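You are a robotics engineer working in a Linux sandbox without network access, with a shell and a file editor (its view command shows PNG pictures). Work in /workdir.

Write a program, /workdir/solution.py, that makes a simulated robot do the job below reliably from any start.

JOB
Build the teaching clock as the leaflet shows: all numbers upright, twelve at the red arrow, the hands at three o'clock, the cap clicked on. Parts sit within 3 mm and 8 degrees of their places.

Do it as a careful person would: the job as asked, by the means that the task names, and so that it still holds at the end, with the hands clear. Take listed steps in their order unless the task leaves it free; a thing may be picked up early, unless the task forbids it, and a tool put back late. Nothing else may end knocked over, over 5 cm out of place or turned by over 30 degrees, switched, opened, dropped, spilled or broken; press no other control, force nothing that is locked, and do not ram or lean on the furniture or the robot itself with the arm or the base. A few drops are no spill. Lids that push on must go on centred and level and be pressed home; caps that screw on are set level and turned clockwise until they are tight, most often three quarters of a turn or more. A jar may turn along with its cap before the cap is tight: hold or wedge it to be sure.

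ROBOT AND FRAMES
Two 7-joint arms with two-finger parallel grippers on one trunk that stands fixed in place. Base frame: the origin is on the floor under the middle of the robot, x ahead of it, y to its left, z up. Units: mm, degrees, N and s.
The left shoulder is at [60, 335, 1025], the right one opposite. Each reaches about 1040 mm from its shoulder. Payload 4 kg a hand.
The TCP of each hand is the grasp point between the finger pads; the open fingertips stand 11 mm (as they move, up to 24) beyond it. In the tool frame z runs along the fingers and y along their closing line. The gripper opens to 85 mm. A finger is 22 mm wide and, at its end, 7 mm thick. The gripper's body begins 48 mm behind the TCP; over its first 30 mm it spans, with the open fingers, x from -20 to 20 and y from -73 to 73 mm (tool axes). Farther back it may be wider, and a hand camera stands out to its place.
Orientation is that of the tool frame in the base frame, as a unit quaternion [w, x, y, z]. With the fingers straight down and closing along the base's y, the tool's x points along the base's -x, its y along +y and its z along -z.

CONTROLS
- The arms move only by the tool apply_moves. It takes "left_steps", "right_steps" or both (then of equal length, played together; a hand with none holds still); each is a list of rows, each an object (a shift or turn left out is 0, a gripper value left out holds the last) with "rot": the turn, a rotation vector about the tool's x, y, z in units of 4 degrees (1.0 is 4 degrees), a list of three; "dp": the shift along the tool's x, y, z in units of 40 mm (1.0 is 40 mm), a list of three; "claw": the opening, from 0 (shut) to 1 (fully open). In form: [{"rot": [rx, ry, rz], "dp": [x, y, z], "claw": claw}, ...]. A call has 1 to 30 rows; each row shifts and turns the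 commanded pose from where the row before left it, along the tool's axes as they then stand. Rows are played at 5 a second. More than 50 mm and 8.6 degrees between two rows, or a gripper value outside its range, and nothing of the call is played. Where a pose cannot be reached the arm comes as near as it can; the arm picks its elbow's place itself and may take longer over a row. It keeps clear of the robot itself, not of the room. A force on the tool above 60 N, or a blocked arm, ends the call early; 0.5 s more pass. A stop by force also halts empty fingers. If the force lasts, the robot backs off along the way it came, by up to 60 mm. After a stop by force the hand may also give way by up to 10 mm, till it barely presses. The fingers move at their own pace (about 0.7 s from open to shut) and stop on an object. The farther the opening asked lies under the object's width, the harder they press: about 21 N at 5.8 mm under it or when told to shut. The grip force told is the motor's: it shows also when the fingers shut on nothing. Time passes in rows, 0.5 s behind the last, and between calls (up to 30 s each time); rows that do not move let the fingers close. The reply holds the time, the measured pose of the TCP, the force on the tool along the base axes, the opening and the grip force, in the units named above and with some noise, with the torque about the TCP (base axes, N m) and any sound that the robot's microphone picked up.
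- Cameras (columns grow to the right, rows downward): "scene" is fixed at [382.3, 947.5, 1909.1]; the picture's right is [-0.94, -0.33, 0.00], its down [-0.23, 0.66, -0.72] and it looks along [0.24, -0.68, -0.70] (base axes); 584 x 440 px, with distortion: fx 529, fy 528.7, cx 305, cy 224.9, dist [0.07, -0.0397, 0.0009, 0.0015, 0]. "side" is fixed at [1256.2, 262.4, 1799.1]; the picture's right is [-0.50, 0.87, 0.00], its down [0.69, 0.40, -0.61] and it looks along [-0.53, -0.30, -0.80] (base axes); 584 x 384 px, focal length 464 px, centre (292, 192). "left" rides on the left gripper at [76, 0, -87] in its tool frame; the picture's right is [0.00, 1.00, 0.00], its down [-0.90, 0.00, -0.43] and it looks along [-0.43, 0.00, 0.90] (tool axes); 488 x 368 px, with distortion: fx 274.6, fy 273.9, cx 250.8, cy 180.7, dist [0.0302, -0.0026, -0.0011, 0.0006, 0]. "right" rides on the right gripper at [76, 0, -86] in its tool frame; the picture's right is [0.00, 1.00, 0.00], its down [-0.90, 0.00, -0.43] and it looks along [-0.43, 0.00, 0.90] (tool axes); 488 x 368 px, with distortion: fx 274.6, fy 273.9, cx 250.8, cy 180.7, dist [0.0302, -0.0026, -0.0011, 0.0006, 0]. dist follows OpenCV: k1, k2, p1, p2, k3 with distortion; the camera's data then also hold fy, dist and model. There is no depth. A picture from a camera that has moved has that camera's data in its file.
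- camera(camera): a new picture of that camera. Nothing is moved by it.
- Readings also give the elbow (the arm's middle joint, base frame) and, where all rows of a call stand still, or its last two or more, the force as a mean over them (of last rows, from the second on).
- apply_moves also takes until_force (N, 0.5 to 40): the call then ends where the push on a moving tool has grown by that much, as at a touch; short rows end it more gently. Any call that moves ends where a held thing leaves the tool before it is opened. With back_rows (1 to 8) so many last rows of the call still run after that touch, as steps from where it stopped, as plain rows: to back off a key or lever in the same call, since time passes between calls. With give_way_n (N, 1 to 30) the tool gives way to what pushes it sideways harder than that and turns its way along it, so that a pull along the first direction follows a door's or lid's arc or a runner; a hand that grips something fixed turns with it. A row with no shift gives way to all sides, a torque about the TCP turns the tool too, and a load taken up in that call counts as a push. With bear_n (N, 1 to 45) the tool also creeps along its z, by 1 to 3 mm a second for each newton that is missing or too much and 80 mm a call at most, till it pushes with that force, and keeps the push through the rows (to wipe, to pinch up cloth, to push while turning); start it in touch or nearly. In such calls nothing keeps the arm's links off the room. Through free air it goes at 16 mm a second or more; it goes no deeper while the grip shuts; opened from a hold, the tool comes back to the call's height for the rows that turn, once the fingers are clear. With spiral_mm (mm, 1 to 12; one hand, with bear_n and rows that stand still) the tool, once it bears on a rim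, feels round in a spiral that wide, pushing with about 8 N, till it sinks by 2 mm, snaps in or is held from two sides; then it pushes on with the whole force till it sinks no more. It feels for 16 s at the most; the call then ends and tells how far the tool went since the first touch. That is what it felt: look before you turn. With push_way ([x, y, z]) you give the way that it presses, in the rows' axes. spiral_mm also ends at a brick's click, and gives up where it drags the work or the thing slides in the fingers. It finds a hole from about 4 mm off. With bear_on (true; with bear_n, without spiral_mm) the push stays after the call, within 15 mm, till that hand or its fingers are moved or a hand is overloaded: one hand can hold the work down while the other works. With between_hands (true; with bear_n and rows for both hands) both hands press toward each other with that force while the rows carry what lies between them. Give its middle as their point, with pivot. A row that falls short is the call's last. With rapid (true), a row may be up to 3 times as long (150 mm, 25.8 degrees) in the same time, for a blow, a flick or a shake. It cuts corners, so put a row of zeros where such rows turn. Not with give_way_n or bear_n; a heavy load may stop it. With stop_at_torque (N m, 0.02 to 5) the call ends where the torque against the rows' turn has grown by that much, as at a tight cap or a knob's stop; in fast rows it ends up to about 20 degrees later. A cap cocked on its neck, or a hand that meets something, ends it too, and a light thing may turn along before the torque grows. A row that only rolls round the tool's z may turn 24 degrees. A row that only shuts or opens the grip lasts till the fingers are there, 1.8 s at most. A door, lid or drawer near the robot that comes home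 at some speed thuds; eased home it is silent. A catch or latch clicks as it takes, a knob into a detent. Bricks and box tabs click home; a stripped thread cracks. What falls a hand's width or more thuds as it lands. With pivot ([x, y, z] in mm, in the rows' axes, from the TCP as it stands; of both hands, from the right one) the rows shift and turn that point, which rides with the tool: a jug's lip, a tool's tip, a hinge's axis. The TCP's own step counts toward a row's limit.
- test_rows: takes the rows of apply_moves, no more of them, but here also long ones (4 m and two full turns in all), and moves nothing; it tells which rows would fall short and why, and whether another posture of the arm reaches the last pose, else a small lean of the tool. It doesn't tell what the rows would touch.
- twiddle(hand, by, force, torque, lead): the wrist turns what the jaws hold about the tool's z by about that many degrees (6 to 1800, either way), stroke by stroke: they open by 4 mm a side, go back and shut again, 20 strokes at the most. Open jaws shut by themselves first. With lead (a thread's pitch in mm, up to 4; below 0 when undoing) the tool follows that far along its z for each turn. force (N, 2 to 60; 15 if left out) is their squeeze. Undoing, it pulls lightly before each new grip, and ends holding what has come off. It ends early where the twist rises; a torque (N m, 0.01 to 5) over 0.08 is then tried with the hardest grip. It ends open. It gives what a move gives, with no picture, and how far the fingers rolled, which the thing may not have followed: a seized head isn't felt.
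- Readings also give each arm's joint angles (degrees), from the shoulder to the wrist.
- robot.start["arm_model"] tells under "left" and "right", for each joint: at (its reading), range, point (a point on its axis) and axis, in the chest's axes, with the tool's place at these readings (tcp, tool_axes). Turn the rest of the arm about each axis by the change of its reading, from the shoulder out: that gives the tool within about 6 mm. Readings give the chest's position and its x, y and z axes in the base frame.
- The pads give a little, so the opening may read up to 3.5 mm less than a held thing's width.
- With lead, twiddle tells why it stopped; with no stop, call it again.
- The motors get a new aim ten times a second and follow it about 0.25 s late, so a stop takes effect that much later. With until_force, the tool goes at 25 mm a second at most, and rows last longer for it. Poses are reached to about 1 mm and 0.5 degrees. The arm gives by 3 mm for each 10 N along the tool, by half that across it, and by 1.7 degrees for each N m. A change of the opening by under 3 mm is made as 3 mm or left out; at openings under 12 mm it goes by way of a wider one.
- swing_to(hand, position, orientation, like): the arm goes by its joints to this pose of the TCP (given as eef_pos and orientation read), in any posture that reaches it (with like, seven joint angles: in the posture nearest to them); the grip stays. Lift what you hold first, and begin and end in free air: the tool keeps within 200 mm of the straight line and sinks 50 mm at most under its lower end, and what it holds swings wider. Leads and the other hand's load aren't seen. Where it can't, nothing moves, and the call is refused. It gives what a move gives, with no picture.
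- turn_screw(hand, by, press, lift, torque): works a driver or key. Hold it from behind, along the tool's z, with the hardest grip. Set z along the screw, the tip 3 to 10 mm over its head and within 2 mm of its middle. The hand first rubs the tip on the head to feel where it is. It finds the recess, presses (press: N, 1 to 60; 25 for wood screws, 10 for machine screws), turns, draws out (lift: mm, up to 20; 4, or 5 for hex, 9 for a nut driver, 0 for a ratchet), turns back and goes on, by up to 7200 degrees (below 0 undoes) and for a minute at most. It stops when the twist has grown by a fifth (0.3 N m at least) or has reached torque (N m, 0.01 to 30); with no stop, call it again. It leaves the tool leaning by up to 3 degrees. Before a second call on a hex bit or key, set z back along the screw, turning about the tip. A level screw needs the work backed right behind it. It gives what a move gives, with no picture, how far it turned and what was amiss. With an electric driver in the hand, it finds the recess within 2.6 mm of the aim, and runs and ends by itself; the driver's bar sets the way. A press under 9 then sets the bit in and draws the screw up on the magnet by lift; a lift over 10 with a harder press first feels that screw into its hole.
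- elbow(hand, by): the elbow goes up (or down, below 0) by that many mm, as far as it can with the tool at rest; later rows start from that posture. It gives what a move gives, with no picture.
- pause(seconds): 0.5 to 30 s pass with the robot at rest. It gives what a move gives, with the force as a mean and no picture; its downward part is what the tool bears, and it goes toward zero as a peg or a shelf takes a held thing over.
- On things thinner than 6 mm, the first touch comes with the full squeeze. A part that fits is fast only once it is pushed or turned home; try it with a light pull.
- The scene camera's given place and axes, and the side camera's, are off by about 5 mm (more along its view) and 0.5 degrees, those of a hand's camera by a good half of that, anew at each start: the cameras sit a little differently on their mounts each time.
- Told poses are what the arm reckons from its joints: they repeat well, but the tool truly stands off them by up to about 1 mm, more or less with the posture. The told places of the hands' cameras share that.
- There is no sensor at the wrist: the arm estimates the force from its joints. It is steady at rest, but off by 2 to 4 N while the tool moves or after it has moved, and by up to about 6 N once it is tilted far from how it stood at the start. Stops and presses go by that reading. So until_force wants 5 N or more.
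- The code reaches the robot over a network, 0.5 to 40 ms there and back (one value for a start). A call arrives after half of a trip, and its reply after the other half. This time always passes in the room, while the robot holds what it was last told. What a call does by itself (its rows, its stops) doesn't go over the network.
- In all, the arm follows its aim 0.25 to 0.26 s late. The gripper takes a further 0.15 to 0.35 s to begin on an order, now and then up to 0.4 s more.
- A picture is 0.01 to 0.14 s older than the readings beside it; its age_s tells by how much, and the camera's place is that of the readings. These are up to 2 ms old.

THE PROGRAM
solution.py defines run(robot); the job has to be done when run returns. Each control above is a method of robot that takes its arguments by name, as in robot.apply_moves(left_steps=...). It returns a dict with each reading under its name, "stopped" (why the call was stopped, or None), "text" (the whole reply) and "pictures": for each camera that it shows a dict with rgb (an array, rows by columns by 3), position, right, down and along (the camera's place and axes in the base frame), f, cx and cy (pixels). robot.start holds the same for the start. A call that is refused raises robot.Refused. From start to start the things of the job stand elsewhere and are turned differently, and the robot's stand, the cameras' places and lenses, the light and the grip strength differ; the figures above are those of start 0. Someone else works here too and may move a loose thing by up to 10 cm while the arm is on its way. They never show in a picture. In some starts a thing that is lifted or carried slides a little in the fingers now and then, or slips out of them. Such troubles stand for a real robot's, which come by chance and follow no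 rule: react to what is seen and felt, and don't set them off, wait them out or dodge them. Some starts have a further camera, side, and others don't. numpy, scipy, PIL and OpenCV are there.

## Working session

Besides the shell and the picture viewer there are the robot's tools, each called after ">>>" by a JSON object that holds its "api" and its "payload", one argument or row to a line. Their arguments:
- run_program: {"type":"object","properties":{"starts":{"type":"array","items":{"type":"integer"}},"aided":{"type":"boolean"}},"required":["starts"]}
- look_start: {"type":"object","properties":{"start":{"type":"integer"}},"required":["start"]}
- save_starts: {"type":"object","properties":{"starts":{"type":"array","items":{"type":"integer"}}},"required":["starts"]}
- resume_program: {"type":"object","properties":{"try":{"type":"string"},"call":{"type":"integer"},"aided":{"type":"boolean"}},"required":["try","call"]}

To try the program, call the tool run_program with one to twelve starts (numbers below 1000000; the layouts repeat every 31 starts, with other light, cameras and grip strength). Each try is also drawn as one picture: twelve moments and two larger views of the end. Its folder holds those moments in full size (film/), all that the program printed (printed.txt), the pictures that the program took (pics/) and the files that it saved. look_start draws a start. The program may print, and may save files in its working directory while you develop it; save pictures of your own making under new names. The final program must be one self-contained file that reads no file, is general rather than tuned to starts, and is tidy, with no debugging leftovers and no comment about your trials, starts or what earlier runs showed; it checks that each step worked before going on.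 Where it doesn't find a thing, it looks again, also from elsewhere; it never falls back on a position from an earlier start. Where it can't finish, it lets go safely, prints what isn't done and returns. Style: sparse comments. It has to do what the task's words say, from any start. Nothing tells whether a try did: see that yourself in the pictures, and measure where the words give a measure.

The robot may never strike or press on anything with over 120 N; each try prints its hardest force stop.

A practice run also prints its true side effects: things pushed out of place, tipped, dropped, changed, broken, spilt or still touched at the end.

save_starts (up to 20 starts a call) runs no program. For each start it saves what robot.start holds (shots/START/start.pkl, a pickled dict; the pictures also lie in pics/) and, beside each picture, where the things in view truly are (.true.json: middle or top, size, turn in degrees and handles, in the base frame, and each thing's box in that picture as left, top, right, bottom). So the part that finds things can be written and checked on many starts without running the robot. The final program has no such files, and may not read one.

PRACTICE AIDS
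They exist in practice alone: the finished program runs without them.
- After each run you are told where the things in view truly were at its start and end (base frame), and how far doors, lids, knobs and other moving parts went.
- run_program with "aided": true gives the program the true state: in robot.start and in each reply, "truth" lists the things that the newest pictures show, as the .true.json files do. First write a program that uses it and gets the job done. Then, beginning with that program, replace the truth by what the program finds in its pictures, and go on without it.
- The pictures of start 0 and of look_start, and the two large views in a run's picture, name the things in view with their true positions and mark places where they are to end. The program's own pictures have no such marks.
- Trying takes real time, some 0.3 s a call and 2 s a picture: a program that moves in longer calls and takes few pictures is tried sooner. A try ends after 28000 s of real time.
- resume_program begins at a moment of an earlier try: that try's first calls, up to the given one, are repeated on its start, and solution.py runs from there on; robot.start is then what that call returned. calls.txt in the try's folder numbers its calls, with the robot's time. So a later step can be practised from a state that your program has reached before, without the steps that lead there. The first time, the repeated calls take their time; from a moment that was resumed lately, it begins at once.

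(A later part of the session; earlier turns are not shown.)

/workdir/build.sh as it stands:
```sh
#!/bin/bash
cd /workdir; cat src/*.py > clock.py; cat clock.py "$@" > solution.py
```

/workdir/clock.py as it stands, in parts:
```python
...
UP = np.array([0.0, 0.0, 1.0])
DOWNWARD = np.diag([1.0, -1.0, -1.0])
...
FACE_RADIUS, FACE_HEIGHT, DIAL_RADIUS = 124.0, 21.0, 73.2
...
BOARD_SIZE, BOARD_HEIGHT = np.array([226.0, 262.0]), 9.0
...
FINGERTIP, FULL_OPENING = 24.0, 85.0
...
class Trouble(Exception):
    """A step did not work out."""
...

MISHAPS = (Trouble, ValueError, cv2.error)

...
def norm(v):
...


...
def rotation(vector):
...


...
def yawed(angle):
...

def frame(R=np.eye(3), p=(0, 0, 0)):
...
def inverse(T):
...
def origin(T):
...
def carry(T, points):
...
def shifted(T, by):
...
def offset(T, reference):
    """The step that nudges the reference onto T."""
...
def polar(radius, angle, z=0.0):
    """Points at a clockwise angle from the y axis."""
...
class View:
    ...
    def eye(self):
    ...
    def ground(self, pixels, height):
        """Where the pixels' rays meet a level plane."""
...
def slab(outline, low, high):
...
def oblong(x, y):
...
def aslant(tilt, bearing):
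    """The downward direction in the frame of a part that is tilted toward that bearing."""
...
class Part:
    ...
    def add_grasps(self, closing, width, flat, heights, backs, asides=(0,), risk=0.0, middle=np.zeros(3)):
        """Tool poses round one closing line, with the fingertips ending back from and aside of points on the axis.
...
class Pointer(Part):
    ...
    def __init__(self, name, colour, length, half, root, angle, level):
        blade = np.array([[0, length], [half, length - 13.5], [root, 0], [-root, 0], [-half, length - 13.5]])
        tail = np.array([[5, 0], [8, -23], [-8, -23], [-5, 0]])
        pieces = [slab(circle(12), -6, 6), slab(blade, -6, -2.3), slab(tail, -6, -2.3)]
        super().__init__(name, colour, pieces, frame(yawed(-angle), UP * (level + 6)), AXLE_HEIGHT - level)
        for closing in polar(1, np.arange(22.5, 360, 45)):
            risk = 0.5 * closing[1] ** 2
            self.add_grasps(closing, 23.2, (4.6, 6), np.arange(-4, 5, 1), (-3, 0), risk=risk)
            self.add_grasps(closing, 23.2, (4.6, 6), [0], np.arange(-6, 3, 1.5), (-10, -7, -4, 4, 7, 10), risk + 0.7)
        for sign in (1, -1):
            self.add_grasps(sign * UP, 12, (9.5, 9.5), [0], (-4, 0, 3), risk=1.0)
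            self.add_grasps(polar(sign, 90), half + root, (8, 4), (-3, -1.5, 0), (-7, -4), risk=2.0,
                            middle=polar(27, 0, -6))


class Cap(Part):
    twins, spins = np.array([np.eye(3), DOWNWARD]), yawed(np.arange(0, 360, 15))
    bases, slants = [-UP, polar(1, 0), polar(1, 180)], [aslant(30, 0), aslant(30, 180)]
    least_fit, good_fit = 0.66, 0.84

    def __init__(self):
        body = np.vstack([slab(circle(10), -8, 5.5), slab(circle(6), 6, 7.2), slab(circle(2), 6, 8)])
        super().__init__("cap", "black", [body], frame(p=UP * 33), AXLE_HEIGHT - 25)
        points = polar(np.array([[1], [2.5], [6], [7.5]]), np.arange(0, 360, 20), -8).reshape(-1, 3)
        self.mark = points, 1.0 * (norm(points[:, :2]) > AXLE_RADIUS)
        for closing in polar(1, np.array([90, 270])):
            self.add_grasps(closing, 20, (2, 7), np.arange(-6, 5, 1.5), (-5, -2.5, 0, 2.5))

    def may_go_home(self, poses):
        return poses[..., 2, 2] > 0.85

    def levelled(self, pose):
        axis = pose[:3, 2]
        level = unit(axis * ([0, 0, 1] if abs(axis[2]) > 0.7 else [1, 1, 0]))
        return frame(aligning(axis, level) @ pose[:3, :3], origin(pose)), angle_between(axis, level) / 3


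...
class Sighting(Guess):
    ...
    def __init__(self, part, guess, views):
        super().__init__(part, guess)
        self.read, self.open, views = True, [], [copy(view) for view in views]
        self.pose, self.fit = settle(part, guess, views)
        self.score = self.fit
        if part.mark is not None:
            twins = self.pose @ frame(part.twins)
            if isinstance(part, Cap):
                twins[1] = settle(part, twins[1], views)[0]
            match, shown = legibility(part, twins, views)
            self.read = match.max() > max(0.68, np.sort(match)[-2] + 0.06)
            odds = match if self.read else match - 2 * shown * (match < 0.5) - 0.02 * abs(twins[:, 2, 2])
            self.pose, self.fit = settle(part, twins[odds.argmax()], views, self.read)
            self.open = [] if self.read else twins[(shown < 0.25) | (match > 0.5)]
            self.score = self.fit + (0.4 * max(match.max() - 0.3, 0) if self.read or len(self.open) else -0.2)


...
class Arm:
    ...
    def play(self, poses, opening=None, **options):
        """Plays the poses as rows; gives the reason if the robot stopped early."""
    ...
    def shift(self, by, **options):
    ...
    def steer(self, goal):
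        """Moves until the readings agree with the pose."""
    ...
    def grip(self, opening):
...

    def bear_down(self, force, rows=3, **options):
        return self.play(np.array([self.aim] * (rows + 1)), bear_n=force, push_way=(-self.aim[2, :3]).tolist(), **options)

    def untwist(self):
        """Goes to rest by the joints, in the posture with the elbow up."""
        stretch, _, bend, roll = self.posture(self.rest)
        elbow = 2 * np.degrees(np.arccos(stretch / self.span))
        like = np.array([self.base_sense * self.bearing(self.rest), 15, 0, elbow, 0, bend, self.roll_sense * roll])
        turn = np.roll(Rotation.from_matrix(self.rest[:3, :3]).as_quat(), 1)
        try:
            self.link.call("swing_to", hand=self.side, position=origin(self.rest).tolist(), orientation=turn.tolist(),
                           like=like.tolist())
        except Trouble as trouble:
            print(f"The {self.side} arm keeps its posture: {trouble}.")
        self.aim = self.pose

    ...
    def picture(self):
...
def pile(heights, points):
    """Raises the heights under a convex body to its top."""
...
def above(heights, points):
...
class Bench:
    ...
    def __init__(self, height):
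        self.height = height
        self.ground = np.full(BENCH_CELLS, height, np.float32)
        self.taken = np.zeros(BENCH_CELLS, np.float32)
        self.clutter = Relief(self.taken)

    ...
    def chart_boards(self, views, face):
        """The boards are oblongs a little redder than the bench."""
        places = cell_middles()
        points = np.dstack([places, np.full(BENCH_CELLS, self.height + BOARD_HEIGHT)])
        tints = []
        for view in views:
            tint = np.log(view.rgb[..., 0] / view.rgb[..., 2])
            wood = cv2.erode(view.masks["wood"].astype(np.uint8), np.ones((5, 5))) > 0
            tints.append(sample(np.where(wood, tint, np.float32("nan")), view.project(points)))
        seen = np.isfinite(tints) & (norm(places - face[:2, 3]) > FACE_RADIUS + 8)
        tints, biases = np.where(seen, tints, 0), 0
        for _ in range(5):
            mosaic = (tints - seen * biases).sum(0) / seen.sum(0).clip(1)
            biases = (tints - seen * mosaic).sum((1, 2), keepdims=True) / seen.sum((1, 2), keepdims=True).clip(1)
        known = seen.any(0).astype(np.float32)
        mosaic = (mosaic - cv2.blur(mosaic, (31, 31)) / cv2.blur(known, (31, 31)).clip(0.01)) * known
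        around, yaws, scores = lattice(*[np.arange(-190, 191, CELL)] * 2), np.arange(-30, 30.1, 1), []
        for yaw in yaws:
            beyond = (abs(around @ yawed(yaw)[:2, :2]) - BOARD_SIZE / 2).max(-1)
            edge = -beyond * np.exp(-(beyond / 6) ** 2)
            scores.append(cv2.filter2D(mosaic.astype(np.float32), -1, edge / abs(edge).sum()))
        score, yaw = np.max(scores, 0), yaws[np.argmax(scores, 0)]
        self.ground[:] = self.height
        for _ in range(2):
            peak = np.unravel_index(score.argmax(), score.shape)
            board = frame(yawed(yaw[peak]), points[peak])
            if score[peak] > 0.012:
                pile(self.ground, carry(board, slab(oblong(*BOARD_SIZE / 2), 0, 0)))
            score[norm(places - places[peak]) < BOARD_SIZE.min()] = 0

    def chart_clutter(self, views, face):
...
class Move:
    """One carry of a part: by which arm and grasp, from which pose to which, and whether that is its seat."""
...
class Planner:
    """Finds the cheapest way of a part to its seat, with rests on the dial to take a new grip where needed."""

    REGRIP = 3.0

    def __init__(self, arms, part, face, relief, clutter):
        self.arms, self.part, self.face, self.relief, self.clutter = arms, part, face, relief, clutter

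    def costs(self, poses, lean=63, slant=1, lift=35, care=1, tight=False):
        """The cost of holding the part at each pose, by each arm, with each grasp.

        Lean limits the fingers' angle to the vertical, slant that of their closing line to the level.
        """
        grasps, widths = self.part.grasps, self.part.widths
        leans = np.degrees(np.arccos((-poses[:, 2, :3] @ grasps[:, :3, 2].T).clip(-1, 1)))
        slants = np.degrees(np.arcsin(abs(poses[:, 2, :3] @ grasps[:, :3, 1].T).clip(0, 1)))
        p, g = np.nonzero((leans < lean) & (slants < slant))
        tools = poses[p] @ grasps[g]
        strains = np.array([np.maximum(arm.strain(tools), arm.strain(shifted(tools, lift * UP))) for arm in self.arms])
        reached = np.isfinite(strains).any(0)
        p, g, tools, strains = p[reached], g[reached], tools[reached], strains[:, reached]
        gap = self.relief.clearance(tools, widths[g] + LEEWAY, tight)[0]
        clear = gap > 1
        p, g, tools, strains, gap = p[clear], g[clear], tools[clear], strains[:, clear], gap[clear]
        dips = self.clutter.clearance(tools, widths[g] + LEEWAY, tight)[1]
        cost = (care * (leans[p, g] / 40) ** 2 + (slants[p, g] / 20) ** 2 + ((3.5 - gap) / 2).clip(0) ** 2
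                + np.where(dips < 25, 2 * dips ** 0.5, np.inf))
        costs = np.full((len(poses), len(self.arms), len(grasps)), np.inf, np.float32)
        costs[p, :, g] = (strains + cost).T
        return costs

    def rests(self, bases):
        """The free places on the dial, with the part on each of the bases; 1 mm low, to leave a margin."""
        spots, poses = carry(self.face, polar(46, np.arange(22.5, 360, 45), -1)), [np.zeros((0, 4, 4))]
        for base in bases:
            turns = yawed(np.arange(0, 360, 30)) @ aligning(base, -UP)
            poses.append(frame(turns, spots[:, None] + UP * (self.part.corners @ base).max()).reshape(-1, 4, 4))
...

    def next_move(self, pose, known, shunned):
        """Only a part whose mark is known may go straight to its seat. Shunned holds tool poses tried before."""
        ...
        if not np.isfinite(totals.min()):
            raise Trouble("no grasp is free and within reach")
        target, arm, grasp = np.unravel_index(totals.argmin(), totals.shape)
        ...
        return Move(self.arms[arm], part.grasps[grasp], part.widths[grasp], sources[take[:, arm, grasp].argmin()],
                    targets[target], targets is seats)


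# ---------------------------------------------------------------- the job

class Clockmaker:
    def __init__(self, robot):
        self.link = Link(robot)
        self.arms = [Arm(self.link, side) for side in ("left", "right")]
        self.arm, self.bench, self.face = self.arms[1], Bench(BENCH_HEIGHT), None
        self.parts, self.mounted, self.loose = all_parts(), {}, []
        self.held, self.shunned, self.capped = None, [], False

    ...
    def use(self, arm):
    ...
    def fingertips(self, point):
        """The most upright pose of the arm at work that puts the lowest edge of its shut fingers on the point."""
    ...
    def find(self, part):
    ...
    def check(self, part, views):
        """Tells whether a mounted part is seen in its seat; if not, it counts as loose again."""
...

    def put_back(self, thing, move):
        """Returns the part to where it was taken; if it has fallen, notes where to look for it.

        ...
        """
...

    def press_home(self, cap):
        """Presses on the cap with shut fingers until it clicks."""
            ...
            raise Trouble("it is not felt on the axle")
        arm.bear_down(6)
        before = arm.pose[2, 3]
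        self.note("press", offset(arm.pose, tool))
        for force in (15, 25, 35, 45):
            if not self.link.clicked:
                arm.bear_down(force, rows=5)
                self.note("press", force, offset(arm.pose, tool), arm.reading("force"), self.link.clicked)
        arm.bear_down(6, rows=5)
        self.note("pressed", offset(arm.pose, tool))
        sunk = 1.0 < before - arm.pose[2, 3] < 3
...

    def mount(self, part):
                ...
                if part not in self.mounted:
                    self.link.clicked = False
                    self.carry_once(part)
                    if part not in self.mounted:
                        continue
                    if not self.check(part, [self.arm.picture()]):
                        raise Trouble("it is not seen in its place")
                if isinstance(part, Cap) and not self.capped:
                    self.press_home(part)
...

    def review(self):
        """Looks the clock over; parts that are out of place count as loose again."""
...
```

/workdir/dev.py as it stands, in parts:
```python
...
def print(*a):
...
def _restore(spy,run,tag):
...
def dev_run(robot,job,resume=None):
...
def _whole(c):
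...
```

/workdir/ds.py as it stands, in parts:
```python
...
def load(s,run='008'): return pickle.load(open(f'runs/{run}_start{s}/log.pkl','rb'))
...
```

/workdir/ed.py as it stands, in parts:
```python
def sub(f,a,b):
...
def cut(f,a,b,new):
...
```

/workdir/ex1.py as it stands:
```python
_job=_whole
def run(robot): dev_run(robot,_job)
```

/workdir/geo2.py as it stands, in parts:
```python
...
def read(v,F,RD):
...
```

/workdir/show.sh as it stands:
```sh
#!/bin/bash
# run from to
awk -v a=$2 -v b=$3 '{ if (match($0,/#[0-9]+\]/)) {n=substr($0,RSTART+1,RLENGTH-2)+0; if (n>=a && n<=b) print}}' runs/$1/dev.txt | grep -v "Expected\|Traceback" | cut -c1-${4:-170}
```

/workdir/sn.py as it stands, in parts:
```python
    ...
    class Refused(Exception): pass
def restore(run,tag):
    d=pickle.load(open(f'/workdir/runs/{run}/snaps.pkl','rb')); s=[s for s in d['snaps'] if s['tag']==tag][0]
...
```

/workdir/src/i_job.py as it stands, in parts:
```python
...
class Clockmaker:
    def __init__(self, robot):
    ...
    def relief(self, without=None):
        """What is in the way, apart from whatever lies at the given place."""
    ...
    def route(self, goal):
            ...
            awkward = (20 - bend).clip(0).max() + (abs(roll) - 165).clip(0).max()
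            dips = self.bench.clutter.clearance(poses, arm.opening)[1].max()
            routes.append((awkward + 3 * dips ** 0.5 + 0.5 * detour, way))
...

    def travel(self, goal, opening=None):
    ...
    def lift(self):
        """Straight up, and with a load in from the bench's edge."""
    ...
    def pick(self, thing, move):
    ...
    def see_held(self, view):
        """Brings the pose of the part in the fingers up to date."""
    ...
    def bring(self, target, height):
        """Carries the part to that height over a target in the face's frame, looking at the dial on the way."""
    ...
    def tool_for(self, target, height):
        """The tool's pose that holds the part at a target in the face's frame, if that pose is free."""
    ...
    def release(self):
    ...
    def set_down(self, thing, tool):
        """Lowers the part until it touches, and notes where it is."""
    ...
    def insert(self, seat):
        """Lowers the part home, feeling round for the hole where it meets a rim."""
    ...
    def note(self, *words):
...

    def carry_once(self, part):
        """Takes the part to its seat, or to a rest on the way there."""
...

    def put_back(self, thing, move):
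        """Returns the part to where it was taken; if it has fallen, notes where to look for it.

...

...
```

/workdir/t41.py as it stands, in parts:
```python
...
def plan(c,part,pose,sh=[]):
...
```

```bash
cd /workdir; ./show.sh 020_start109 640 880 170 | grep -v "seated block\|face True" | head -50; cat dev.py | head -120; cat ex4.py ex3.py
```

```text
[923 #642] held 0.91 [-0. -0. -0.  0. -0. -0.] open 9.90
[923 #642] face False [0. 0. 0.]
[936 #649] PRINT The minute hand needs another try: the dial is not to be seen.
[944 #654] inspect minute hand 0.75 0.75 True 0 [610.6 177.3 877.3] tilt 173 ('blue', array([587.9, 176.7, 880.5]))
[944 #654] PLAN minute hand right w10 tilt 173 lean 43->60 cost 16.9 tip [ 0.  21.6 -4.5] rest
[950 #656] hover 0.19 [ 0.4 -0.4  0.   0.   0.  -0. ]
[950 #656] hover2 0.71 [ 0.3 -0.3  0.  -0.  -0.  -0.1]
[964 #666] held 0.48 [ 0.7  1.1 -0.3 -0.3  6.3 -0. ] open 9.90
[965 #668] held 0.75 [ 0.6  0.5 -2.9 -3.5 -6.  -4.8] open 9.90
[965 #668] near face [-0.1  0.5  0.6 -0.   0.   0. ]
[977 #675] inspect None ('blue', array([574.9, 162.2, 918.5]))
[1000 #700] stock minute hand 0.87 [563. 152. 875.] | cap 0.93 [ 698. -195.  866.]
[1009 #705] inspect minute hand 0.72 0.72 True 0 [561.8 152.5 876.5] tilt 180 ('blue', array([541.4, 159.6, 874.7]))
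[1009 #705] PLAN minute hand right w23 tilt 180 lean 30->30 cost 30.2 tip [-3.6 -8.7 -3.7] rest
[1019 #708] hover 0.85 [-0.2  0.9 -0.  -0.  -0.   0. ]
[1030 #718] held 0.94 [-0.  -0.2 -0.2  1.4 -0.1 -2.4] open 22.40
[1032 #720] held 0.93 [ 0.1 -0.1 -0.   0.1 -0.1 -0.2] open 22.40
[1032 #720] near face [-0.1 -0.3 -0.   0.  -0.  -0. ]
[1043 #728] inspect minute hand 0.87 0.87 True 0 [640.3 184.5 876.2] tilt 180 ('blue', array([620.4, 172.9, 877. ]))
[1043 #728] PLAN minute hand left w23 tilt 180 lean 0->0 cost 16.5 tip [0. 0. 2.] rest
[1054 #732] hover 0.90 [ 0.6 -0.9  0.  -0.   0.   0.1]
[1072 #749] held 0.85 [ 0.1 -0.1  0.1  0.  -0.1 -0.9] open 22.40
[1074 #752] held 0.94 [ 0.  -0.1  0.  -0.1 -0.1 -0.3] open 22.40
[1074 #752] near face [-0.1 -0.1  0.3  0.  -0.  -0. ]
[1083 #759] inspect minute hand 0.85 0.85 True 0 [608.  184.3 876.5] tilt 180 ('blue', array([596.5, 164. , 875.8]))
[1083 #759] PLAN minute hand left w10 tilt 180 lean 40->70 cost 13.2 tip [ 0.  22.5 -3.6] rest
[1089 #761] hover 0.74 [ 0.4  0.   0.  -0.   0.   0. ]
[1103 #771] held 0.37 [-0.3  0.2  0.  -0.4 -0.1 -0.3] open 9.90
[1106 #773] held 0.40 [ 0.3  1.3 -0.1 -0.6 -0.3 -0.3] open 9.90
[1106 #773] near face [-0.1  0.9  0.   0.  -0.  -0.1]
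[1118 #780] inspect None ('blue', array([663.8, 118.1, 916.5]))
[1142 #806] stock minute hand 0.91 [656. 116. 877.] | cap 0.92 [ 698. -195.  867.] | cap 0.85 [780. 276. 868.]
[1152 #810] inspect minute hand 0.89 0.89 True 0 [655.1 116.7 876.1] tilt 0 ('blue', array([641.7,  98.4, 877.4]))
[1152 #810] PLAN minute hand left w23 tilt 0 lean 0->0 cost 2.2 tip [ 0.  0. -1.] FINAL
[1160 #814] hover 0.86 [ 0.7 -1.   0.  -0.  -0.  -0. ]
[1173 #824] held 0.80 [ 0.1 -0.1 -0.2 -0.2 -0.1  0.2] open 22.10
[1175 #826] held 0.83 [ 0.  -0.   0.2  0.1 -0.   0.2] open 22.10
[1175 #826] near face [-0.1  0.1  0.5  0.   0.  -0. ]
[1180 #831] insert minute hand [ 0.1  0.5 -0.2  0.1 -0.1  0.1]
[1182 #834] seated minute hand 0.78 [ 0.5  0.5  0.1  0.  -0.   0.4]
[1182 #834] ----- review
[1186 #838] seated hour hand 0.57 [-1.   0.3 -0.  -0.   0.   4. ]
[1186 #838] seated hour hand 0.42 [-0.1 -0.5 -0.  -0.   0.   2.9]
[1187 #840] seated hour hand 0.42 [-0.2 -0.6  0.  -0.   0.   3.4]
[1190 #842] seated hour hand 0.55 [-0.5  0.8 -0.1 -0.  -0.   3.9]
[1192 #844] seated hour hand 0.61 [-0.   0.4  0.1 -0.   0.   4. ]
[1192 #844] PRINT The hour hand is no longer in its place.
[1192 #844] seated minute hand 0.82 [ 0.2  0.4  0.   0.  -0.   0.8]
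[1192 #844] ===== hour hand (resume call 844)
[1198 #848] inspect hour hand 0.71 0.71 True 0 [624.3 139.7 877.5] tilt 0 ('red', array([624.3, 128.6, 876.3]))

# ======== development harness
import pickle as _pickle, time as _time, traceback as _tb, builtins as _bi
np.set_printoptions(precision=1,suppress=True,linewidth=200)
_LOG=[]; _TXT=[]; _STATE={}
def _clock():
    c=_STATE.get('c'); return c.link.readings['clock'] if c else 0
def say(*a):
    _TXT.append(f'[{_clock():.0f} #{len(_LOG)}] '+' '.join(f'{x:.2f}' if isinstance(x,(float,np.floating)) else str(x) for x in a))
def print(*a):
    e=__import__('sys').exc_info()[1]
    if e is not None and not isinstance(e,Trouble): say(_tb.format_exc())
    say('PRINT',*a)
class _Spy:
    def __init__(s,robot): s.r=robot; s.start=robot.start; s.Refused=robot.Refused
    def __getattr__(s,n):
        def f(**k):
            try: r=getattr(s.r,n)(**k)
            except s.Refused as e: _LOG.append((n,k,str(e))); say('  refused',n,str(e)[:200]); raise
            _LOG.append((n,k,r))
            if r.get('stopped') and 'as much as was asked' not in r['stopped']: say('  stop:',r['stopped'][:150])
            for line in r['text'].split('\n'):
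                if not line.startswith(('left_','right_','chest','clock:','stopped','taken','left joints','right joints')): say('  text:',line[:120])
            return r
        return f
def _wrap(cls,name,after):
    old=getattr(cls,name)
    def new(self,*a,**k):
        before=dict(self.__dict__); r=old(self,*a,**k); after(self,r,before,*a,**k); return r
    setattr(cls,name,new)
def _note(self,*w):
    if w[0]=='plan':
        _,name,m,t,total=w; A=m.source@m.grasp; B=m.target@m.grasp
        say('PLAN',name,m.arm.side,'w%.0f tilt %.0f lean %.0f->%.0f cost %.1f'%(m.width,angle_between(t.pose[:3,2],UP),angle_between(A[:3,2],-UP),angle_between(B[:3,2],-UP),total),'tip',carry(m.grasp,np.array([[0,0,24.]]))[0],'FINAL' if m.final else 'rest')
    else: say(*w)
Clockmaker.note=_note
_wrap(Clockmaker,'see_face',lambda s,r,b,*a: say('face',r,offset(s.face,b['face'])[[0,1,5]]))
_wrap(Clockmaker,'see_held',lambda s,r,b,*a: say('held',r,offset(s.held[1],b['held'][1]),'open',s.arm.opening))
_wrap(Clockmaker,'inspect',lambda s,r,b,*a: say('inspect',*((r.part.name,r.fit,r.score,r.read,len(r.open),origin(r.pose),'tilt %.0f'%angle_between(r.pose[:3,2],UP)) if r else (None,)),a))
_wrap(Clockmaker,'calibrate_camera',lambda s,r,b: say('calib',s.arm.side,offset(s.face,np.eye(4)),offset(s.arm.lens.error,np.eye(4))))
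_wrap(Clockmaker,'things_in',lambda s,r,b,*a,**k: r and say('near' if k else 'stock',' | '.join('%s %.2f %s'%(t.part.name,t.score,origin(t.pose).round()) for t in r)))
import zlib as _zlib
_SNAPS=[]
def _snap(c,tag):
    _SNAPS.append(dict(tag=tag,call=len(_LOG),face=c.face.copy(),arm=c.arm.side,height=c.bench.height,
        maps=_zlib.compress(_pickle.dumps((c.bench.ground,c.bench.clutter.exact,c.bench.taken)),1),
        arms=[(a.lens.error.copy(),a.mount.copy(),list(a.mounts),a.aim.copy()) for a in c.arms],
        mounted={p.name:s for p,s in c.mounted.items()},
        loose=[(t.part.name,t.pose.copy(),t.fit,t.score,{p.name:v for p,v in t.scores.items()}) for t in c.loose]))
    say('=====',tag,'(resume call %d)'%len(_LOG))
_mount=Clockmaker.mount
def _mount2(self,part):
    if part not in self.mounted: _snap(self,part.name)
    return _mount(self,part)
Clockmaker.mount=_mount2
def _restore(spy,run,tag):
    d=_pickle.load(open(f'/workdir/runs/{run}/snaps.pkl','rb')); s=[s for s in d['snaps'] if s['tag']==tag][0]
    now=spy.start; spy.start=d['start']; c=Clockmaker(spy); P={p.name:p for p in c.parts}
    c.link.readings=now if 'clock' in now else spy.pause(seconds=0.5)
    c.face=s['face']; c.arm=c.arms[s['arm']=='right']; c.bench=Bench(s['height']); c.bench.ground,cl,c.bench.taken=_pickle.loads(_zlib.decompress(s['maps'])); c.bench.clutter=Relief(cl)
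    for a,x in zip(c.arms,s['arms']): a.lens.error,a.mount,a.mounts,a.aim=x
    c.mounted={P[n]:v for n,v in s['mounted'].items()}
    for n,pose,fit,score,scores in s['loose']:
        g=Guess(P[n],pose); g.fit,g.score,g.scores=fit,score,{P[k]:v for k,v in scores.items()}; c.loose.append(g)
    return c
def dev_run(robot,job,resume=None):
    spy=_Spy(robot); c=_restore(spy,*resume) if resume else Clockmaker(spy); _STATE['c']=c; t0=_time.time()
    try: job(c)
    except Exception: say(_tb.format_exc()); _bi.print(_tb.format_exc()[-900:])
    finally:
        if c.face is not None: _snap(c,'end')
        say('END real %.0f'%(_time.time()-t0))
        open('dev.txt','w').write('\n'.join(_TXT)+'\n')
        _pickle.dump(dict(start=spy.start,snaps=_SNAPS),open('snaps.pkl','wb'))
        _pickle.dump(dict(start=spy.start,log=_LOG,lens=[a.lens.error for a in c.arms],face=c.face),open('log.pkl','wb'))
_review=Clockmaker.review
def _review2(self):
    say('----- review'); _review(self)
Clockmaker.review=_review2
_Trouble=Trouble
def _whole(c):
    for step in (c.build,c.clear_away):
        try: step()
        except MISHAPS as t:
            print('Stopped:',t); say(_tb.format_exc())
    m=('missing',[p.name for p in c.parts if p not in c.mounted],'capped',c.capped,'retries',sum('PRINT' in t for t in _TXT)); say('RESULT',*m); _bi.print(*m)

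# ======== stress test: the harness itself lets go of parts on the way
_rng=None; _DROP={'left':None,'n':{}}
_pick=Clockmaker.pick
def _pick2(self,thing,move):
    _pick(self,thing,move); p=thing.part
    n=_DROP['n'].get(p.name,0)
    chance=(0.0 if isinstance(p,Block) else 0.8)*(n<3)
    _DROP['left']=int(_rng.integers(2,22)) if _rng.random()<chance else None
Clockmaker.pick=_pick2
_call=Link.call
def _call2(self,control,**k):
    c=_STATE.get('c')
    if control=='apply_moves' and c and c.held and _DROP['left'] is not None and len(k)==1:
        key,rows=next(iter(k.items()))
        if not any('claw' in r for r in rows):
            if len(rows)>_DROP['left']:
                i=_DROP['left']; _DROP['left']=None; rows=[dict(r) for r in rows[:i+2]]; side=key[:-6]
                rows[max(i-1,0)]['claw']=min((self.readings[side+'_gripper_width']+9)/85,1)
                _DROP['n'][c.held[0].name]=_DROP['n'].get(c.held[0].name,0)+1
                _call(self,control,**{key:rows}); r=_call(self,control,**{key:[{'claw':0.0}]})
                say('  stop: INJECTED the held thing left the tool')
                return dict(r,stopped='injected: the held thing left the tool')
            _DROP['left']-=len(rows)
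    return _call(self,control,**k)
Link.call=_call2
def run(robot):
    global _rng
    _rng=np.random.default_rng(int(robot.start['pictures']['scene']['rgb'].sum()))
    dev_run(robot,_whole)
def _job(c):
    part=c.parts[14]
    thing=c.find(part)
    planner = Planner(c.arms, part, c.face, c.relief(without=origin(thing.pose)), c.bench.clutter)
    move=planner.next_move(thing.pose,True,[])
    c.note("plan", part.name, move, thing, planner.total)
    seat=inverse(c.face)@move.target
    c.pick(thing,move); arm=c.arm
    c.bring(seat,part.stroke+10)
    tool=c.tool_for(seat,0)
    arm.steer(shifted(tool,(part.stroke+2.5)*UP))
    for k in range(3):
        s=arm.shift(-(part.stroke+6)*UP,step=2,until_force=6); say('down',offset(arm.pose,tool),arm.reading('force'))
        if s: break
    arm.picture()
    if arm.pose[2,3]-tool[2,3]>part.stroke-1.5:
        arm.bear_down(8,spiral_mm=3); say('spiral',offset(arm.pose,tool),arm.reading('force'))
    say('cap at',offset(arm.pose@c.held[1],c.face@seat))
    c.release(); arm.picture()
    views=[]
    for k in range(2):
        views.append(c.look(origin(c.face@seat),170,45,unlike=views))
    pose,fit=refine(part,c.face@seat,views,(3,3,5,5,5,0.01),close=True); say('seen',fit,offset(pose,c.face@seat))
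    tool=c.fingertips(origin(c.face@seat)+8*UP)
    c.travel(shifted(tool,25*UP),0); arm.grip(0); arm.steer(shifted(tool,14*UP))
    arm.shift(-20*UP,step=2,until_force=5); say('touch',offset(arm.pose,tool),arm.reading('force'))
    for f in (5,10,15,20,30,40,45,5):
        arm.bear_down(f,rows=5); say('bear',f,offset(arm.pose,tool),arm.reading('force'))
    arm.shift(20*UP); arm.steer(shifted(tool,10*UP))
    arm.shift(-20*UP,step=2,until_force=5); say('touch',offset(arm.pose,tool),arm.reading('force'))
    arm.shift(20*UP); c.lift()
    views=[]
    for k in range(2):
        views.append(c.look(origin(c.face@seat),170,45,unlike=views))
    pose,fit=refine(part,c.face@seat,views,(3,3,5,5,5,0.01),close=True); say('seen',fit,offset(pose,c.face@seat))
    c.travel(c.arm.rest)
def run(robot): dev_run(robot,_job,resume=('013_start3','end'))
```

```bash
cd /workdir; cat ed.py; cat t51.py; python3 slips.py 018 | tail -15; cat slips.py | head -20
```

```text
def sub(f,a,b):
    f='/workdir/src/'+[x for x in __import__('os').listdir('/workdir/src') if x.startswith(f)][0]
    s=open(f).read(); assert s.count(a)==1,(f,s.count(a),a); open(f,'w').write(s.replace(a,b))
def cut(f,a,b,new):
    f='/workdir/src/'+[x for x in __import__('os').listdir('/workdir/src') if x.startswith(f)][0]
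    s=open(f).read(); assert s.count(a)==1,(f,s.count(a),a); i=s.index(a); j=len(s) if b is None else s.index(b,i+1); open(f,'w').write(s[:i]+new+s[j:])
from t41 import *
import pickle
for run,pose in pickle.load(open('tmp/tilted.pkl','rb')).items():
    name='minute hand' if run.endswith('33') else 'hour hand'
    c=restore(run,name); c.loose=[t for t in c.loose if t.part.name!=name]; print(run,end='')
    for d in ([0,0,0],[0,0,-.7]):
        try: plan(c,c.P[name],C.shifted(pose,d))
        except C.Trouble: print(' NONE')
start102 238 block 7 tip-face [-48. -81.  24.] end [-39. -52.  14.] moved 30 tilt 0
start110 170 block 4 tip-face [-28. 144.  57.] end [-36. 146.  -8.] moved 8 tilt 0
start110 399 block 12 tip-face [ 62. 179.  61.] end [-44. 151.  -9.] moved 110 tilt 90
start113 338 block 8 tip-face [-23.  18.  53.] end [-43.  11.  13.] moved 21 tilt 180
start113 517 hour hand tip-face [120. 408.  35.] end [121. 409.  -5.] moved 1 tilt 0
start122 213 block 4 tip-face [-21.  46.  61.] end [-6. 37. 14.] moved 17 tilt 0
start93 115 block 3 tip-face [-24. -31.  43.] end [-30.  29.  14.] moved 60 tilt 90
start93 182 block 3 tip-face [-26. -25.  61.] end [-30. -22.  15.] moved 5 tilt 0
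start96 360 block 9 tip-face [-22.   1.  69.] end [-34.  -3.  14.] moved 12 tilt 0
start96 362 block 9 tip-face [-22.   1.  69.] end [-34.  -3.  14.] moved 12 tilt 0
start98 142 block 4 tip-face [113. 179.  49.] end [113. 180.   2.] moved 1 tilt 0
from rl import *
import re,glob,sys
for f in sorted(glob.glob(f'runs/{sys.argv[1]}*/dev.txt')):
    run=f.split('/')[1]; L=open(f).read().split('\n')
    if not any('left the tool' in l for l in L): continue
    R=Run(run)
    for j,l in enumerate(L):
        if 'stop:' in l and 'left the tool' in l:
            i=int(re.search(r'#(\d+)',l)[1])-1; n,k,r=R.log[i][:3]; side='left' if 'left_steps' in k else 'right'
            name=[re.search(r'PLAN (.*?) (left|right)',x)[1] for x in L[:j] if 'PLAN' in x][-1]
            nxt=[x for x in L[j:] if 'inspect '+name+' ' in x][:1]
            T=R.pose(i,side); tip=C.origin(T)+24*T[:3,2]; f0=C.origin(R.face)
            if nxt:
                m=re.search(r'\[\s*([-\d.]+)\s+([-\d.]+)\s+([-\d.]+)\s*\] tilt (\d+)',nxt[0]); p=np.array(m.groups()[:3],float)
                print(run[4:],i,name,'tip-face',(tip-f0).round(),'end',(p-f0).round(),'moved %.0f'%C.norm((p-tip)[:2]),'tilt',m[4])
            else: print(run[4:],i,name,'tip-face',(tip-f0).round(),'LOST')
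```

```bash
cd /workdir; cp -r src src_020; cat > tmp/e1.py <<'E'
from ed import *
# pointer lever
sub('d_','''                            middle=polar(27, 0, -6))

''','''                            middle=polar(27, 0, -6))

        # The same hand with only the grasps near its tip that turn it on the axle.
        self.lever = copy(self)
        leans = rotation(np.outer(np.arange(-40, 41, 10), [1, 0, 0]))
        turns = np.concatenate([leans @ yawed(side) @ DOWNWARD for side in (90, -90)])
        tips = polar(length - 16, 0, max(-level - 5.5, -10)) + 11 * abs(turns[:, 2, :1]) * UP
        self.lever.grasps, self.lever.widths = frame(turns, tips - FINGERTIP * turns[:, :, 2]), np.full(18, half + root)

''')
sub('d_','''    bases, slants = [-UP, polar(1, 0), polar(1, 180)], [aslant(30, 0), aslant(30, 180)]''',
'''    bases, slants = [-UP, polar(1, 0), polar(1, 180), UP], [aslant(30, 0), aslant(30, 180)]''')
sub('d_','''np.arange(-6, 5, 1.5), (-5, -2.5, 0, 2.5))
''','''np.arange(-12, 11, 1.5), (-5, -2.5, 0, 2.5))
        for end in (UP, -UP):
            self.add_grasps(end, 16, (7, 7), [0], (-5, -2), (-7, -3.5, 0, 3.5, 7), risk=1.0)
''')
# boards
sub('g_','''        self.height = height
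        self.ground =''','''        self.height, self.boards = height, []
        self.ground =''')
sub('g_','''        self.ground[:] = self.height
''','''        self.ground[:], self.boards = self.height, []
''')
sub('g_','''                pile(self.ground, carry(board, slab(oblong(*BOARD_SIZE / 2), 0, 0)))
''','''                pile(self.ground, carry(board, slab(oblong(*BOARD_SIZE / 2), 0, 0)))
                self.boards.append(board)
''')
sub('h_','''    """Finds the cheapest way of a part to its seat, with rests on the dial to take a new grip where needed."""''',
'''    """Finds the cheapest way of a part to its seat, with rests to take a new grip where needed."""''')
sub('h_','''    def __init__(self, arms, part, face, relief, clutter):
        self.arms, self.part, self.face, self.relief, self.clutter = arms, part, face, relief, clutter
''','''    def __init__(self, arms, part, face, relief, bench):
        self.arms, self.part, self.face, self.relief, self.bench = arms, part, face, relief, bench
''')
sub('h_','self.clutter.clearance','self.bench.clutter.clearance')
sub('h_','''        """The free places on the dial, with the part on each of the bases; 1 mm low, to leave a margin."""
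        spots, poses = carry(self.face, polar(46, np.arange(22.5, 360, 45), -1)), [np.zeros((0, 4, 4))]
''','''        """The free places on the dial and on the emptied boards, on each of the bases; 1 mm low, as a margin."""
        spots, poses = carry(self.face, polar(46, np.arange(22.5, 360, 45), -1)), [np.zeros((0, 4, 4))]
        for board in [] if isinstance(self.part, Block) else self.bench.boards:
            spots = np.vstack([spots, carry(board, np.array([[-30, 0, -1], [20, 0, -1]]))])
''')
sub('h_','''                    targets[target], targets is seats)
''','''                    targets[target], targets is seats)

    def turning(self, pose):
        """The move that turns a hand on the axle to its place."""
        part, seat = self.part, self.face @ self.part.seats[0]
        totals = self.costs(shifted(np.array([pose, seat]), 2 * UP), slant=5, tight=True).sum(0)
        if not np.isfinite(totals.min()):
            raise Trouble("its blade is not free")
        arm, grasp = np.unravel_index(totals.argmin(), totals.shape)
        self.total = totals.min()
        return Move(self.arms[arm], part.grasps[grasp], part.widths[grasp], pose, seat, True)
''')
cut('i_','    def carry_once(self, part):','    def put_back','''    def planner(self, part, thing):
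        return Planner(self.arms, part, self.face, self.relief(without=origin(thing.pose)), self.bench)

    def straighten(self, thing):
        """Turns a hand on the axle to its place."""
        move = self.planner(thing.part.lever, thing).turning(thing.pose)
        self.note("plan", thing.part.name, move, thing, 0)
        self.pick(thing, move)
        angle, axle = offset(move.target, self.arm.pose @ self.held[1])[5], frame(p=origin(self.face))
        turns = frame(yawed(np.linspace(0, angle, int(abs(angle) / 4) + 2)))
        self.arm.play(axle @ turns @ inverse(axle) @ self.arm.aim, until_force=12)
        self.release()

    def carry_once(self, thing):
        """Takes the part to its seat, or to a rest on the way there."""
        part = thing.part
        known = thing.read or isinstance(part, Cap) and len(thing.open) == 1
        planner = self.planner(part, thing)
        move = planner.next_move(thing.pose, known, self.shunned)
        self.note("plan", part.name, move, thing, planner.total)
        target = inverse(self.face) @ move.target
        self.shunned.append(move.source @ move.grasp)
        self.pick(thing, move)
        self.link.clicked = self.capped = False
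        try:
            self.lift()
            if move.final:
                self.insert(target)
                self.mounted[part] = target
            elif norm(origin(target)) < FACE_RADIUS:
                self.bring(target, 25)
                self.set_down(thing, self.tool_for(target, 0))
            else:
                self.travel(shifted(move.target @ move.grasp, 25 * UP))
                self.see_held(self.arm.picture())
                self.set_down(thing, move.target @ inverse(self.held[1]))
        except MISHAPS:
            self.put_back(thing, move)
            raise

''')
E
python3 tmp/e1.py; grep -n "def mount" -A22 src/i_job.py | head -5
```

```text
523:    def mount(self, part):
524-        self.shunned = []
525-        for _ in range(12):
526-            try:
527-                if part not in self.mounted:
```

```bash
cd /workdir; cat > tmp/e2.py <<'E'
from ed import *
sub('i_','''        self.link.clicked = self.capped = False
        try:''','''        if isinstance(part, Cap):
            self.link.clicked = self.capped = False
        try:''')
sub('i_','''    def put_back(self, thing, move):''','''    def advance(self, part):
        """Brings a loose part a move nearer to its seat. What sits on the axle is not lifted off again."""
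        thing, seat = self.find(part), part.seats[0]
        error = offset(thing.pose, self.face @ seat)
        covered = self.capped or any(later in self.mounted for later in self.parts[self.parts.index(part):])
        on_axle = norm(error[:3]) < 15 if covered else norm(error[:3]) < 5 and thing.pose[2, 2] > 0.95
        if isinstance(part, Block) or not on_axle:
            self.carry_once(thing)
        elif isinstance(part, Pointer) and abs(error[5]) > 3:
            self.straighten(thing)
        else:
            self.loose.remove(thing)
            self.mounted[part] = seat
            return
        if part in self.mounted and not self.check(part, [self.arm.picture()]):
            raise Trouble("it is not seen in its place")

    def put_back(self, thing, move):''')
sub('i_','''until_force=12)
        self.release()
''','''until_force=12)
        self.release()
        self.mounted[thing.part] = thing.part.seats[0]
''')
sub('i_','''                    self.link.clicked = False
                    self.carry_once(part)
                    if part not in self.mounted:
                        continue
                    if not self.check(part, [self.arm.picture()]):
                        raise Trouble("it is not seen in its place")
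''','''                    self.advance(part)
                if part not in self.mounted:
                    continue
''')
s=open('dev.py').read()
s=s.replace("mounted={p.name:s for p,s in c.mounted.items()},","mounted={p.name:s for p,s in c.mounted.items()},boards=c.bench.boards,capped=c.capped,")
s=s.replace("    c.mounted={P[n]:v","    c.bench.boards=s.get('boards') or _boards(c); c.capped=s.get('capped',False)\n    c.mounted={P[n]:v")
B='''def _boards(c):
    import cv2
    out=[]
    for o in cv2.findContours((c.bench.ground>c.bench.height+4).astype(np.uint8),cv2.RETR_EXTERNAL,cv2.CHAIN_APPROX_SIMPLE)[0]:
        (v,u),_,_=cv2.minAreaRect(o); T=np.eye(4); T[:3,3]=[u*2+200,v*2-800,c.bench.height+9]; out.append(T)
    return out
'''
s=s.replace("def _restore(",B+"def _restore(")
open('dev.py','w').write(s)
s=open('sn.py').read()
s=s.replace("def restore(",B+"def restore(").replace("    c.mounted={P[n]:v","    c.bench.boards=s.get('boards') or _boards(c)\n    c.mounted={P[n]:v")
open('sn.py','w').write(s)
s=open('t41.py').read().replace('c.bench.clutter)','c.bench)'); open('t41.py','w').write(s)
E
python3 tmp/e2.py; ./build.sh dev.py ex1.py; cat > t54.py <<'E'
from t41 import *
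for r,tag in (('020_start124','end'),('020_start115','end'),('020_start109','end')):
    c=restore(r,tag); part=c.P['cap']; print(r,len(part.grasps),[C.origin(b) for b in c.bench.boards])
    ts=[t for t in c.loose if t.part.name=='cap' and C.norm(C.origin(t.pose)-C.origin(c.face))<200]
    if ts: pose=ts[0].pose
    else: pose=C.frame(C.rotation([0,90,0]),[629,7,860])
    c.loose=[]
    for i in range(5):
        try: m=plan(c,part,pose)
        except C.Trouble as e: print(e); break
        if m.final: break
        pose=C.shifted(m.target,0.7*C.UP)
        if pose[2,2]>0.8: pose=C.frame(np.eye(3),np.r_[pose[:2,3],C.carry(pose,part.corners)[:,2].min()+8])
E
python3 t54.py
```

```text
020_start124 3880 [array([687. , 365. , 858.5]), array([ 687. , -237. ,  858.5])]
   right rest cost 15.0 tilt 180->90 lean 40->50 [ 0.  -1.6 -0.4] at [306.1  32.5  -2.9] 12.7s
   right rest cost 6.1 tilt 90->30 lean 20->40 [-0.   2.3  0.6] at [-42.5 -17.6  10.9] 13.9s
   left FINAL cost 0.4 tilt 0->0 lean 0->0 [ 0.  0. -4.] at [ 0.  0. 33.] 1.4s
020_start115 3880 [array([654. , 338. , 858.5]), array([ 645. , -243. ,  858.5])]
no grasp is free and within reach
020_start109 3880 [array([ 636. , -148. ,  858.3]), array([629. , 457. , 858.3])]
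   left rest cost 10.9 tilt 90->90 lean 0->0 [3.5 5.  0. ] at [-315.8   27.6   -3. ] 14.1s
   left rest cost 6.0 tilt 90->30 lean 20->40 [-0.   2.3  0.6] at [-316.3  -22.4   -1. ] 13.7s
   left FINAL cost 0.4 tilt 0->0 lean 0->0 [ 0.  0. -4.] at [ 0. -0. 33.] 1.2s
```

```bash
cd /workdir; cat > t55.py <<'E'
from t41 import *
import sys
c=restore('020_start115','end'); part=c.P['cap']; c.loose=[]
rel=c.relief(); pl=C.Planner(c.arms,part,c.face,rel,c.bench); rng=np.random.default_rng(0)
res={}
for att,R0 in (('up',np.eye(3)),('down',C.DOWNWARD),('side',C.rotation([90,0,0]))):
  for zone,(r0,r1) in (('dial',(20,80)),('ring',(80,124)),('rim',(133,150))):
    n=ok=0; bad=[]
    for _ in range(3000):
        r=np.sqrt(rng.uniform(r0**2,r1**2)); p=C.carry(c.face,C.polar(r,rng.uniform(0,360))[None])[0]
        T=C.frame(C.yawed(rng.uniform(0,360))@R0,p); pts=C.carry(T,part.points)
        T[2,3]-=C.above(rel.exact,pts).min(); pts=C.carry(T,part.points)
        if pts[:,2].min()-(c.face[2,3] if zone!='rim' else c.bench.height)>0.5: continue
        cost=pl.costs(T@C.frame(part.spins[::2]),slant=40,tight=True)
        # only level closing lines can be set down
        g=(T@C.frame(part.spins[::2]))[:,None]@part.grasps
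        f=np.isfinite(cost).any(1)&(abs(g[...,2,1])<0.02)
        n+=1; ok+=f.any()
        if not f.any(): bad.append(round(r))
        if n==14: break
    print(att,zone,ok,'/',n,bad,flush=True)
E
time python3 t55.py
```

```text
up dial 13 / 14 [69]
up ring 14 / 14 []
up rim 13 / 14 [140]
down dial 13 / 14 [74]
down ring 13 / 14 [107]
down rim 13 / 14 [136]
side dial 14 / 14 []
side ring 12 / 14 [115, 109]
side rim 10 / 14 [137, 138, 140, 141]
real	0m29.391s
user	0m28.468s
sys	0m0.469s
```

```bash
cd /workdir; cat > tmp/e3.py <<'E'
from ed import *
sub('a_','''MISHAPS =''','''class Hemmed(Trouble):
    """A part lies so that the fingers cannot take it."""


MISHAPS =''')
sub('h_','raise Trouble("no grasp is free and within reach")','raise Hemmed("no grasp is free and within reach")')
cut('f_','    def bear_down','    def untwist','''    def bear_down(self, force, rows=3, by=(0, 0, 0), **options):
        poses = shifted(self.aim, np.linspace(0, 1, rows + 1)[:, None] * by)
        return self.play(poses, bear_n=force, push_way=(-self.aim[2, :3]).tolist(), **options)

''')
cut('i_','    def press_home','        arm.bear_down(6)','''    def use_nearest(self, point):
        self.use(min(self.arms, key=lambda arm: norm(point - arm.shoulder)))

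    def touch(self, top):
        """Sets the shut fingers on the top of a part."""
        tool = self.fingertips(top)
        self.travel(shifted(tool, 25 * UP), opening=0)
        self.arm.grip(0)
        self.arm.steer(shifted(tool, 8 * UP))
        if not self.arm.shift(-12 * UP, step=2, until_force=5):
            raise Trouble("it is not felt where it was seen")

    def drag(self, thing):
        """Draws a part that cannot be gripped toward free ground."""
        points, relief = carry(thing.pose, thing.part.points), self.relief(without=origin(thing.pose))
        ways = polar(22, np.arange(0, 360, 20))
        room = sum(above(relief.wide, points + share * ways[:, None]).clip(-8, -2).mean(1) for share in (0.3, 1, 1.7))
        way = ways[room.argmax()]
        self.use_nearest(thing.middle)
        self.touch(np.r_[thing.pose[:2, 3], points[:, 2].max()])
        self.arm.bear_down(4, rows=12, by=way)
        thing.pose = shifted(thing.pose, way / 2)
        self.lift()

    def press_home(self, cap):
        """Presses on the cap until it clicks."""
        self.use_nearest(origin(self.face))
        if not self.check(cap, []):
            raise Trouble("it is not seen on the axle")
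        self.touch(origin(self.face @ cap.seats[0]) + cap.corners[:, 2].max() * UP)
        arm = self.arm
''')
sub('i_','''        self.note("press", offset(arm.pose, tool))
''','''        self.note("press", origin(arm.pose))
''')
sub('i_','''self.note("press", force, offset(arm.pose, tool),''','''self.note("press", force, origin(arm.pose),''')
sub('i_','''self.note("pressed", offset(arm.pose, tool))''','''self.note("pressed", origin(arm.pose))''')
sub('i_','''            self.carry_once(thing)
        elif''','''            try:
                self.carry_once(thing)
            except Hemmed:
                self.drag(thing)
        elif''')
E
python3 tmp/e3.py; grep -n "=====" runs/020_start{115,124,109,106}/dev.txt | grep -v "block" | head -40; cat ex1.py
```

```text
runs/020_start115/dev.txt:175:[644 #452] ===== hour hand (resume call 452)
runs/020_start115/dev.txt:191:[703 #494] ===== minute hand (resume call 494)
runs/020_start115/dev.txt:252:[961 #665] ===== minute hand (resume call 665)
runs/020_start115/dev.txt:281:[1027 #721] ===== cap (resume call 721)
runs/020_start115/dev.txt:346:[1444 #924] ===== minute hand (resume call 924)
runs/020_start115/dev.txt:356:[1469 #951] ===== cap (resume call 951)
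runs/020_start115/dev.txt:398:[1778 #1090] ===== cap (resume call 1090)
runs/020_start115/dev.txt:450:[2092 #1225] ===== end (resume call 1225)
runs/020_start124/dev.txt:173:[637 #459] ===== hour hand (resume call 459)
runs/020_start124/dev.txt:188:[687 #497] ===== minute hand (resume call 497)
runs/020_start124/dev.txt:220:[747 #547] ===== cap (resume call 547)
runs/020_start124/dev.txt:280:[952 #674] ===== cap (resume call 674)
runs/020_start124/dev.txt:322:[1064 #738] ===== cap (resume call 738)
runs/020_start124/dev.txt:374:[1184 #805] ===== end (resume call 805)
runs/020_start109/dev.txt:154:[595 #409] ===== hour hand (resume call 409)
runs/020_start109/dev.txt:173:[670 #470] ===== minute hand (resume call 470)
runs/020_start109/dev.txt:293:[1192 #844] ===== hour hand (resume call 844)
runs/020_start109/dev.txt:320:[1224 #875] ===== cap (resume call 875)
runs/020_start109/dev.txt:367:[1684 #1168] ===== cap (resume call 1168)
runs/020_start109/dev.txt:392:[1824 #1266] ===== cap (resume call 1266)
runs/020_start109/dev.txt:427:[1980 #1366] ===== end (resume call 1366)
runs/020_start106/dev.txt:178:[648 #466] ===== hour hand (resume call 466)
runs/020_start106/dev.txt:213:[753 #557] ===== minute hand (resume call 557)
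runs/020_start106/dev.txt:240:[796 #587] ===== cap (resume call 587)
runs/020_start106/dev.txt:323:[1054 #781] ===== minute hand (resume call 781)
runs/020_start106/dev.txt:1019:[4319 #2948] ===== hour hand (resume call 2948)
runs/020_start106/dev.txt:1043:[4581 #3141] ===== minute hand (resume call 3141)
runs/020_start106/dev.txt:1155:[5245 #3598] ===== end (resume call 3598)
_job=_whole
def run(robot): dev_run(robot,_job)
```

```bash
cd /workdir; python3 - <<'E'
s=open('dev.py').read()
s=s.replace("if s['tag']==tag][0]","if tag in (s['tag'],s['call'])][0]")
open('dev.py','w').write(s)
E
cat > ex5.py <<'E'
_CASES=[('020_start106',781),('020_start115',951),('020_start124',674),('020_start109',1168),('020_start109',844)]
def _rest(c):
    c.prepare=lambda: None
    c.capped=c.parts[14] in c.mounted
    done=[p in c.mounted for p in c.parts]
    def build():
        for _ in range(2):
            for p in c.parts: c.mount(p)
            c.review()
            if len(c.mounted)==15: break
    c.build=build
    _whole(c)
def run(robot):
    st=robot.start if 'clock' in robot.start else robot.pause(seconds=0.5)
    def d(case):
        s=[s for s in _pickle.load(open(f'/workdir/runs/{case[0]}/snaps.pkl','rb'))['snaps'] if s['call']==case[1]][0]
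        return sum(norm(origin(x[3])-st[k+'_eef_pos']) for x,k in zip(s['arms'],('left','right')))
    case=min(_CASES,key=d); _bi.print(case,d(case))
    dev_run(robot,_rest,resume=case)
E
./build.sh dev.py ex5.py; python3 -c "import solution"; grep -n "781\b" runs/020_start106/calls.txt | head -3
```

```text
573:573 781.4 s apply_moves
574:574 781.4 s camera
781:781 1054.5 s camera
```

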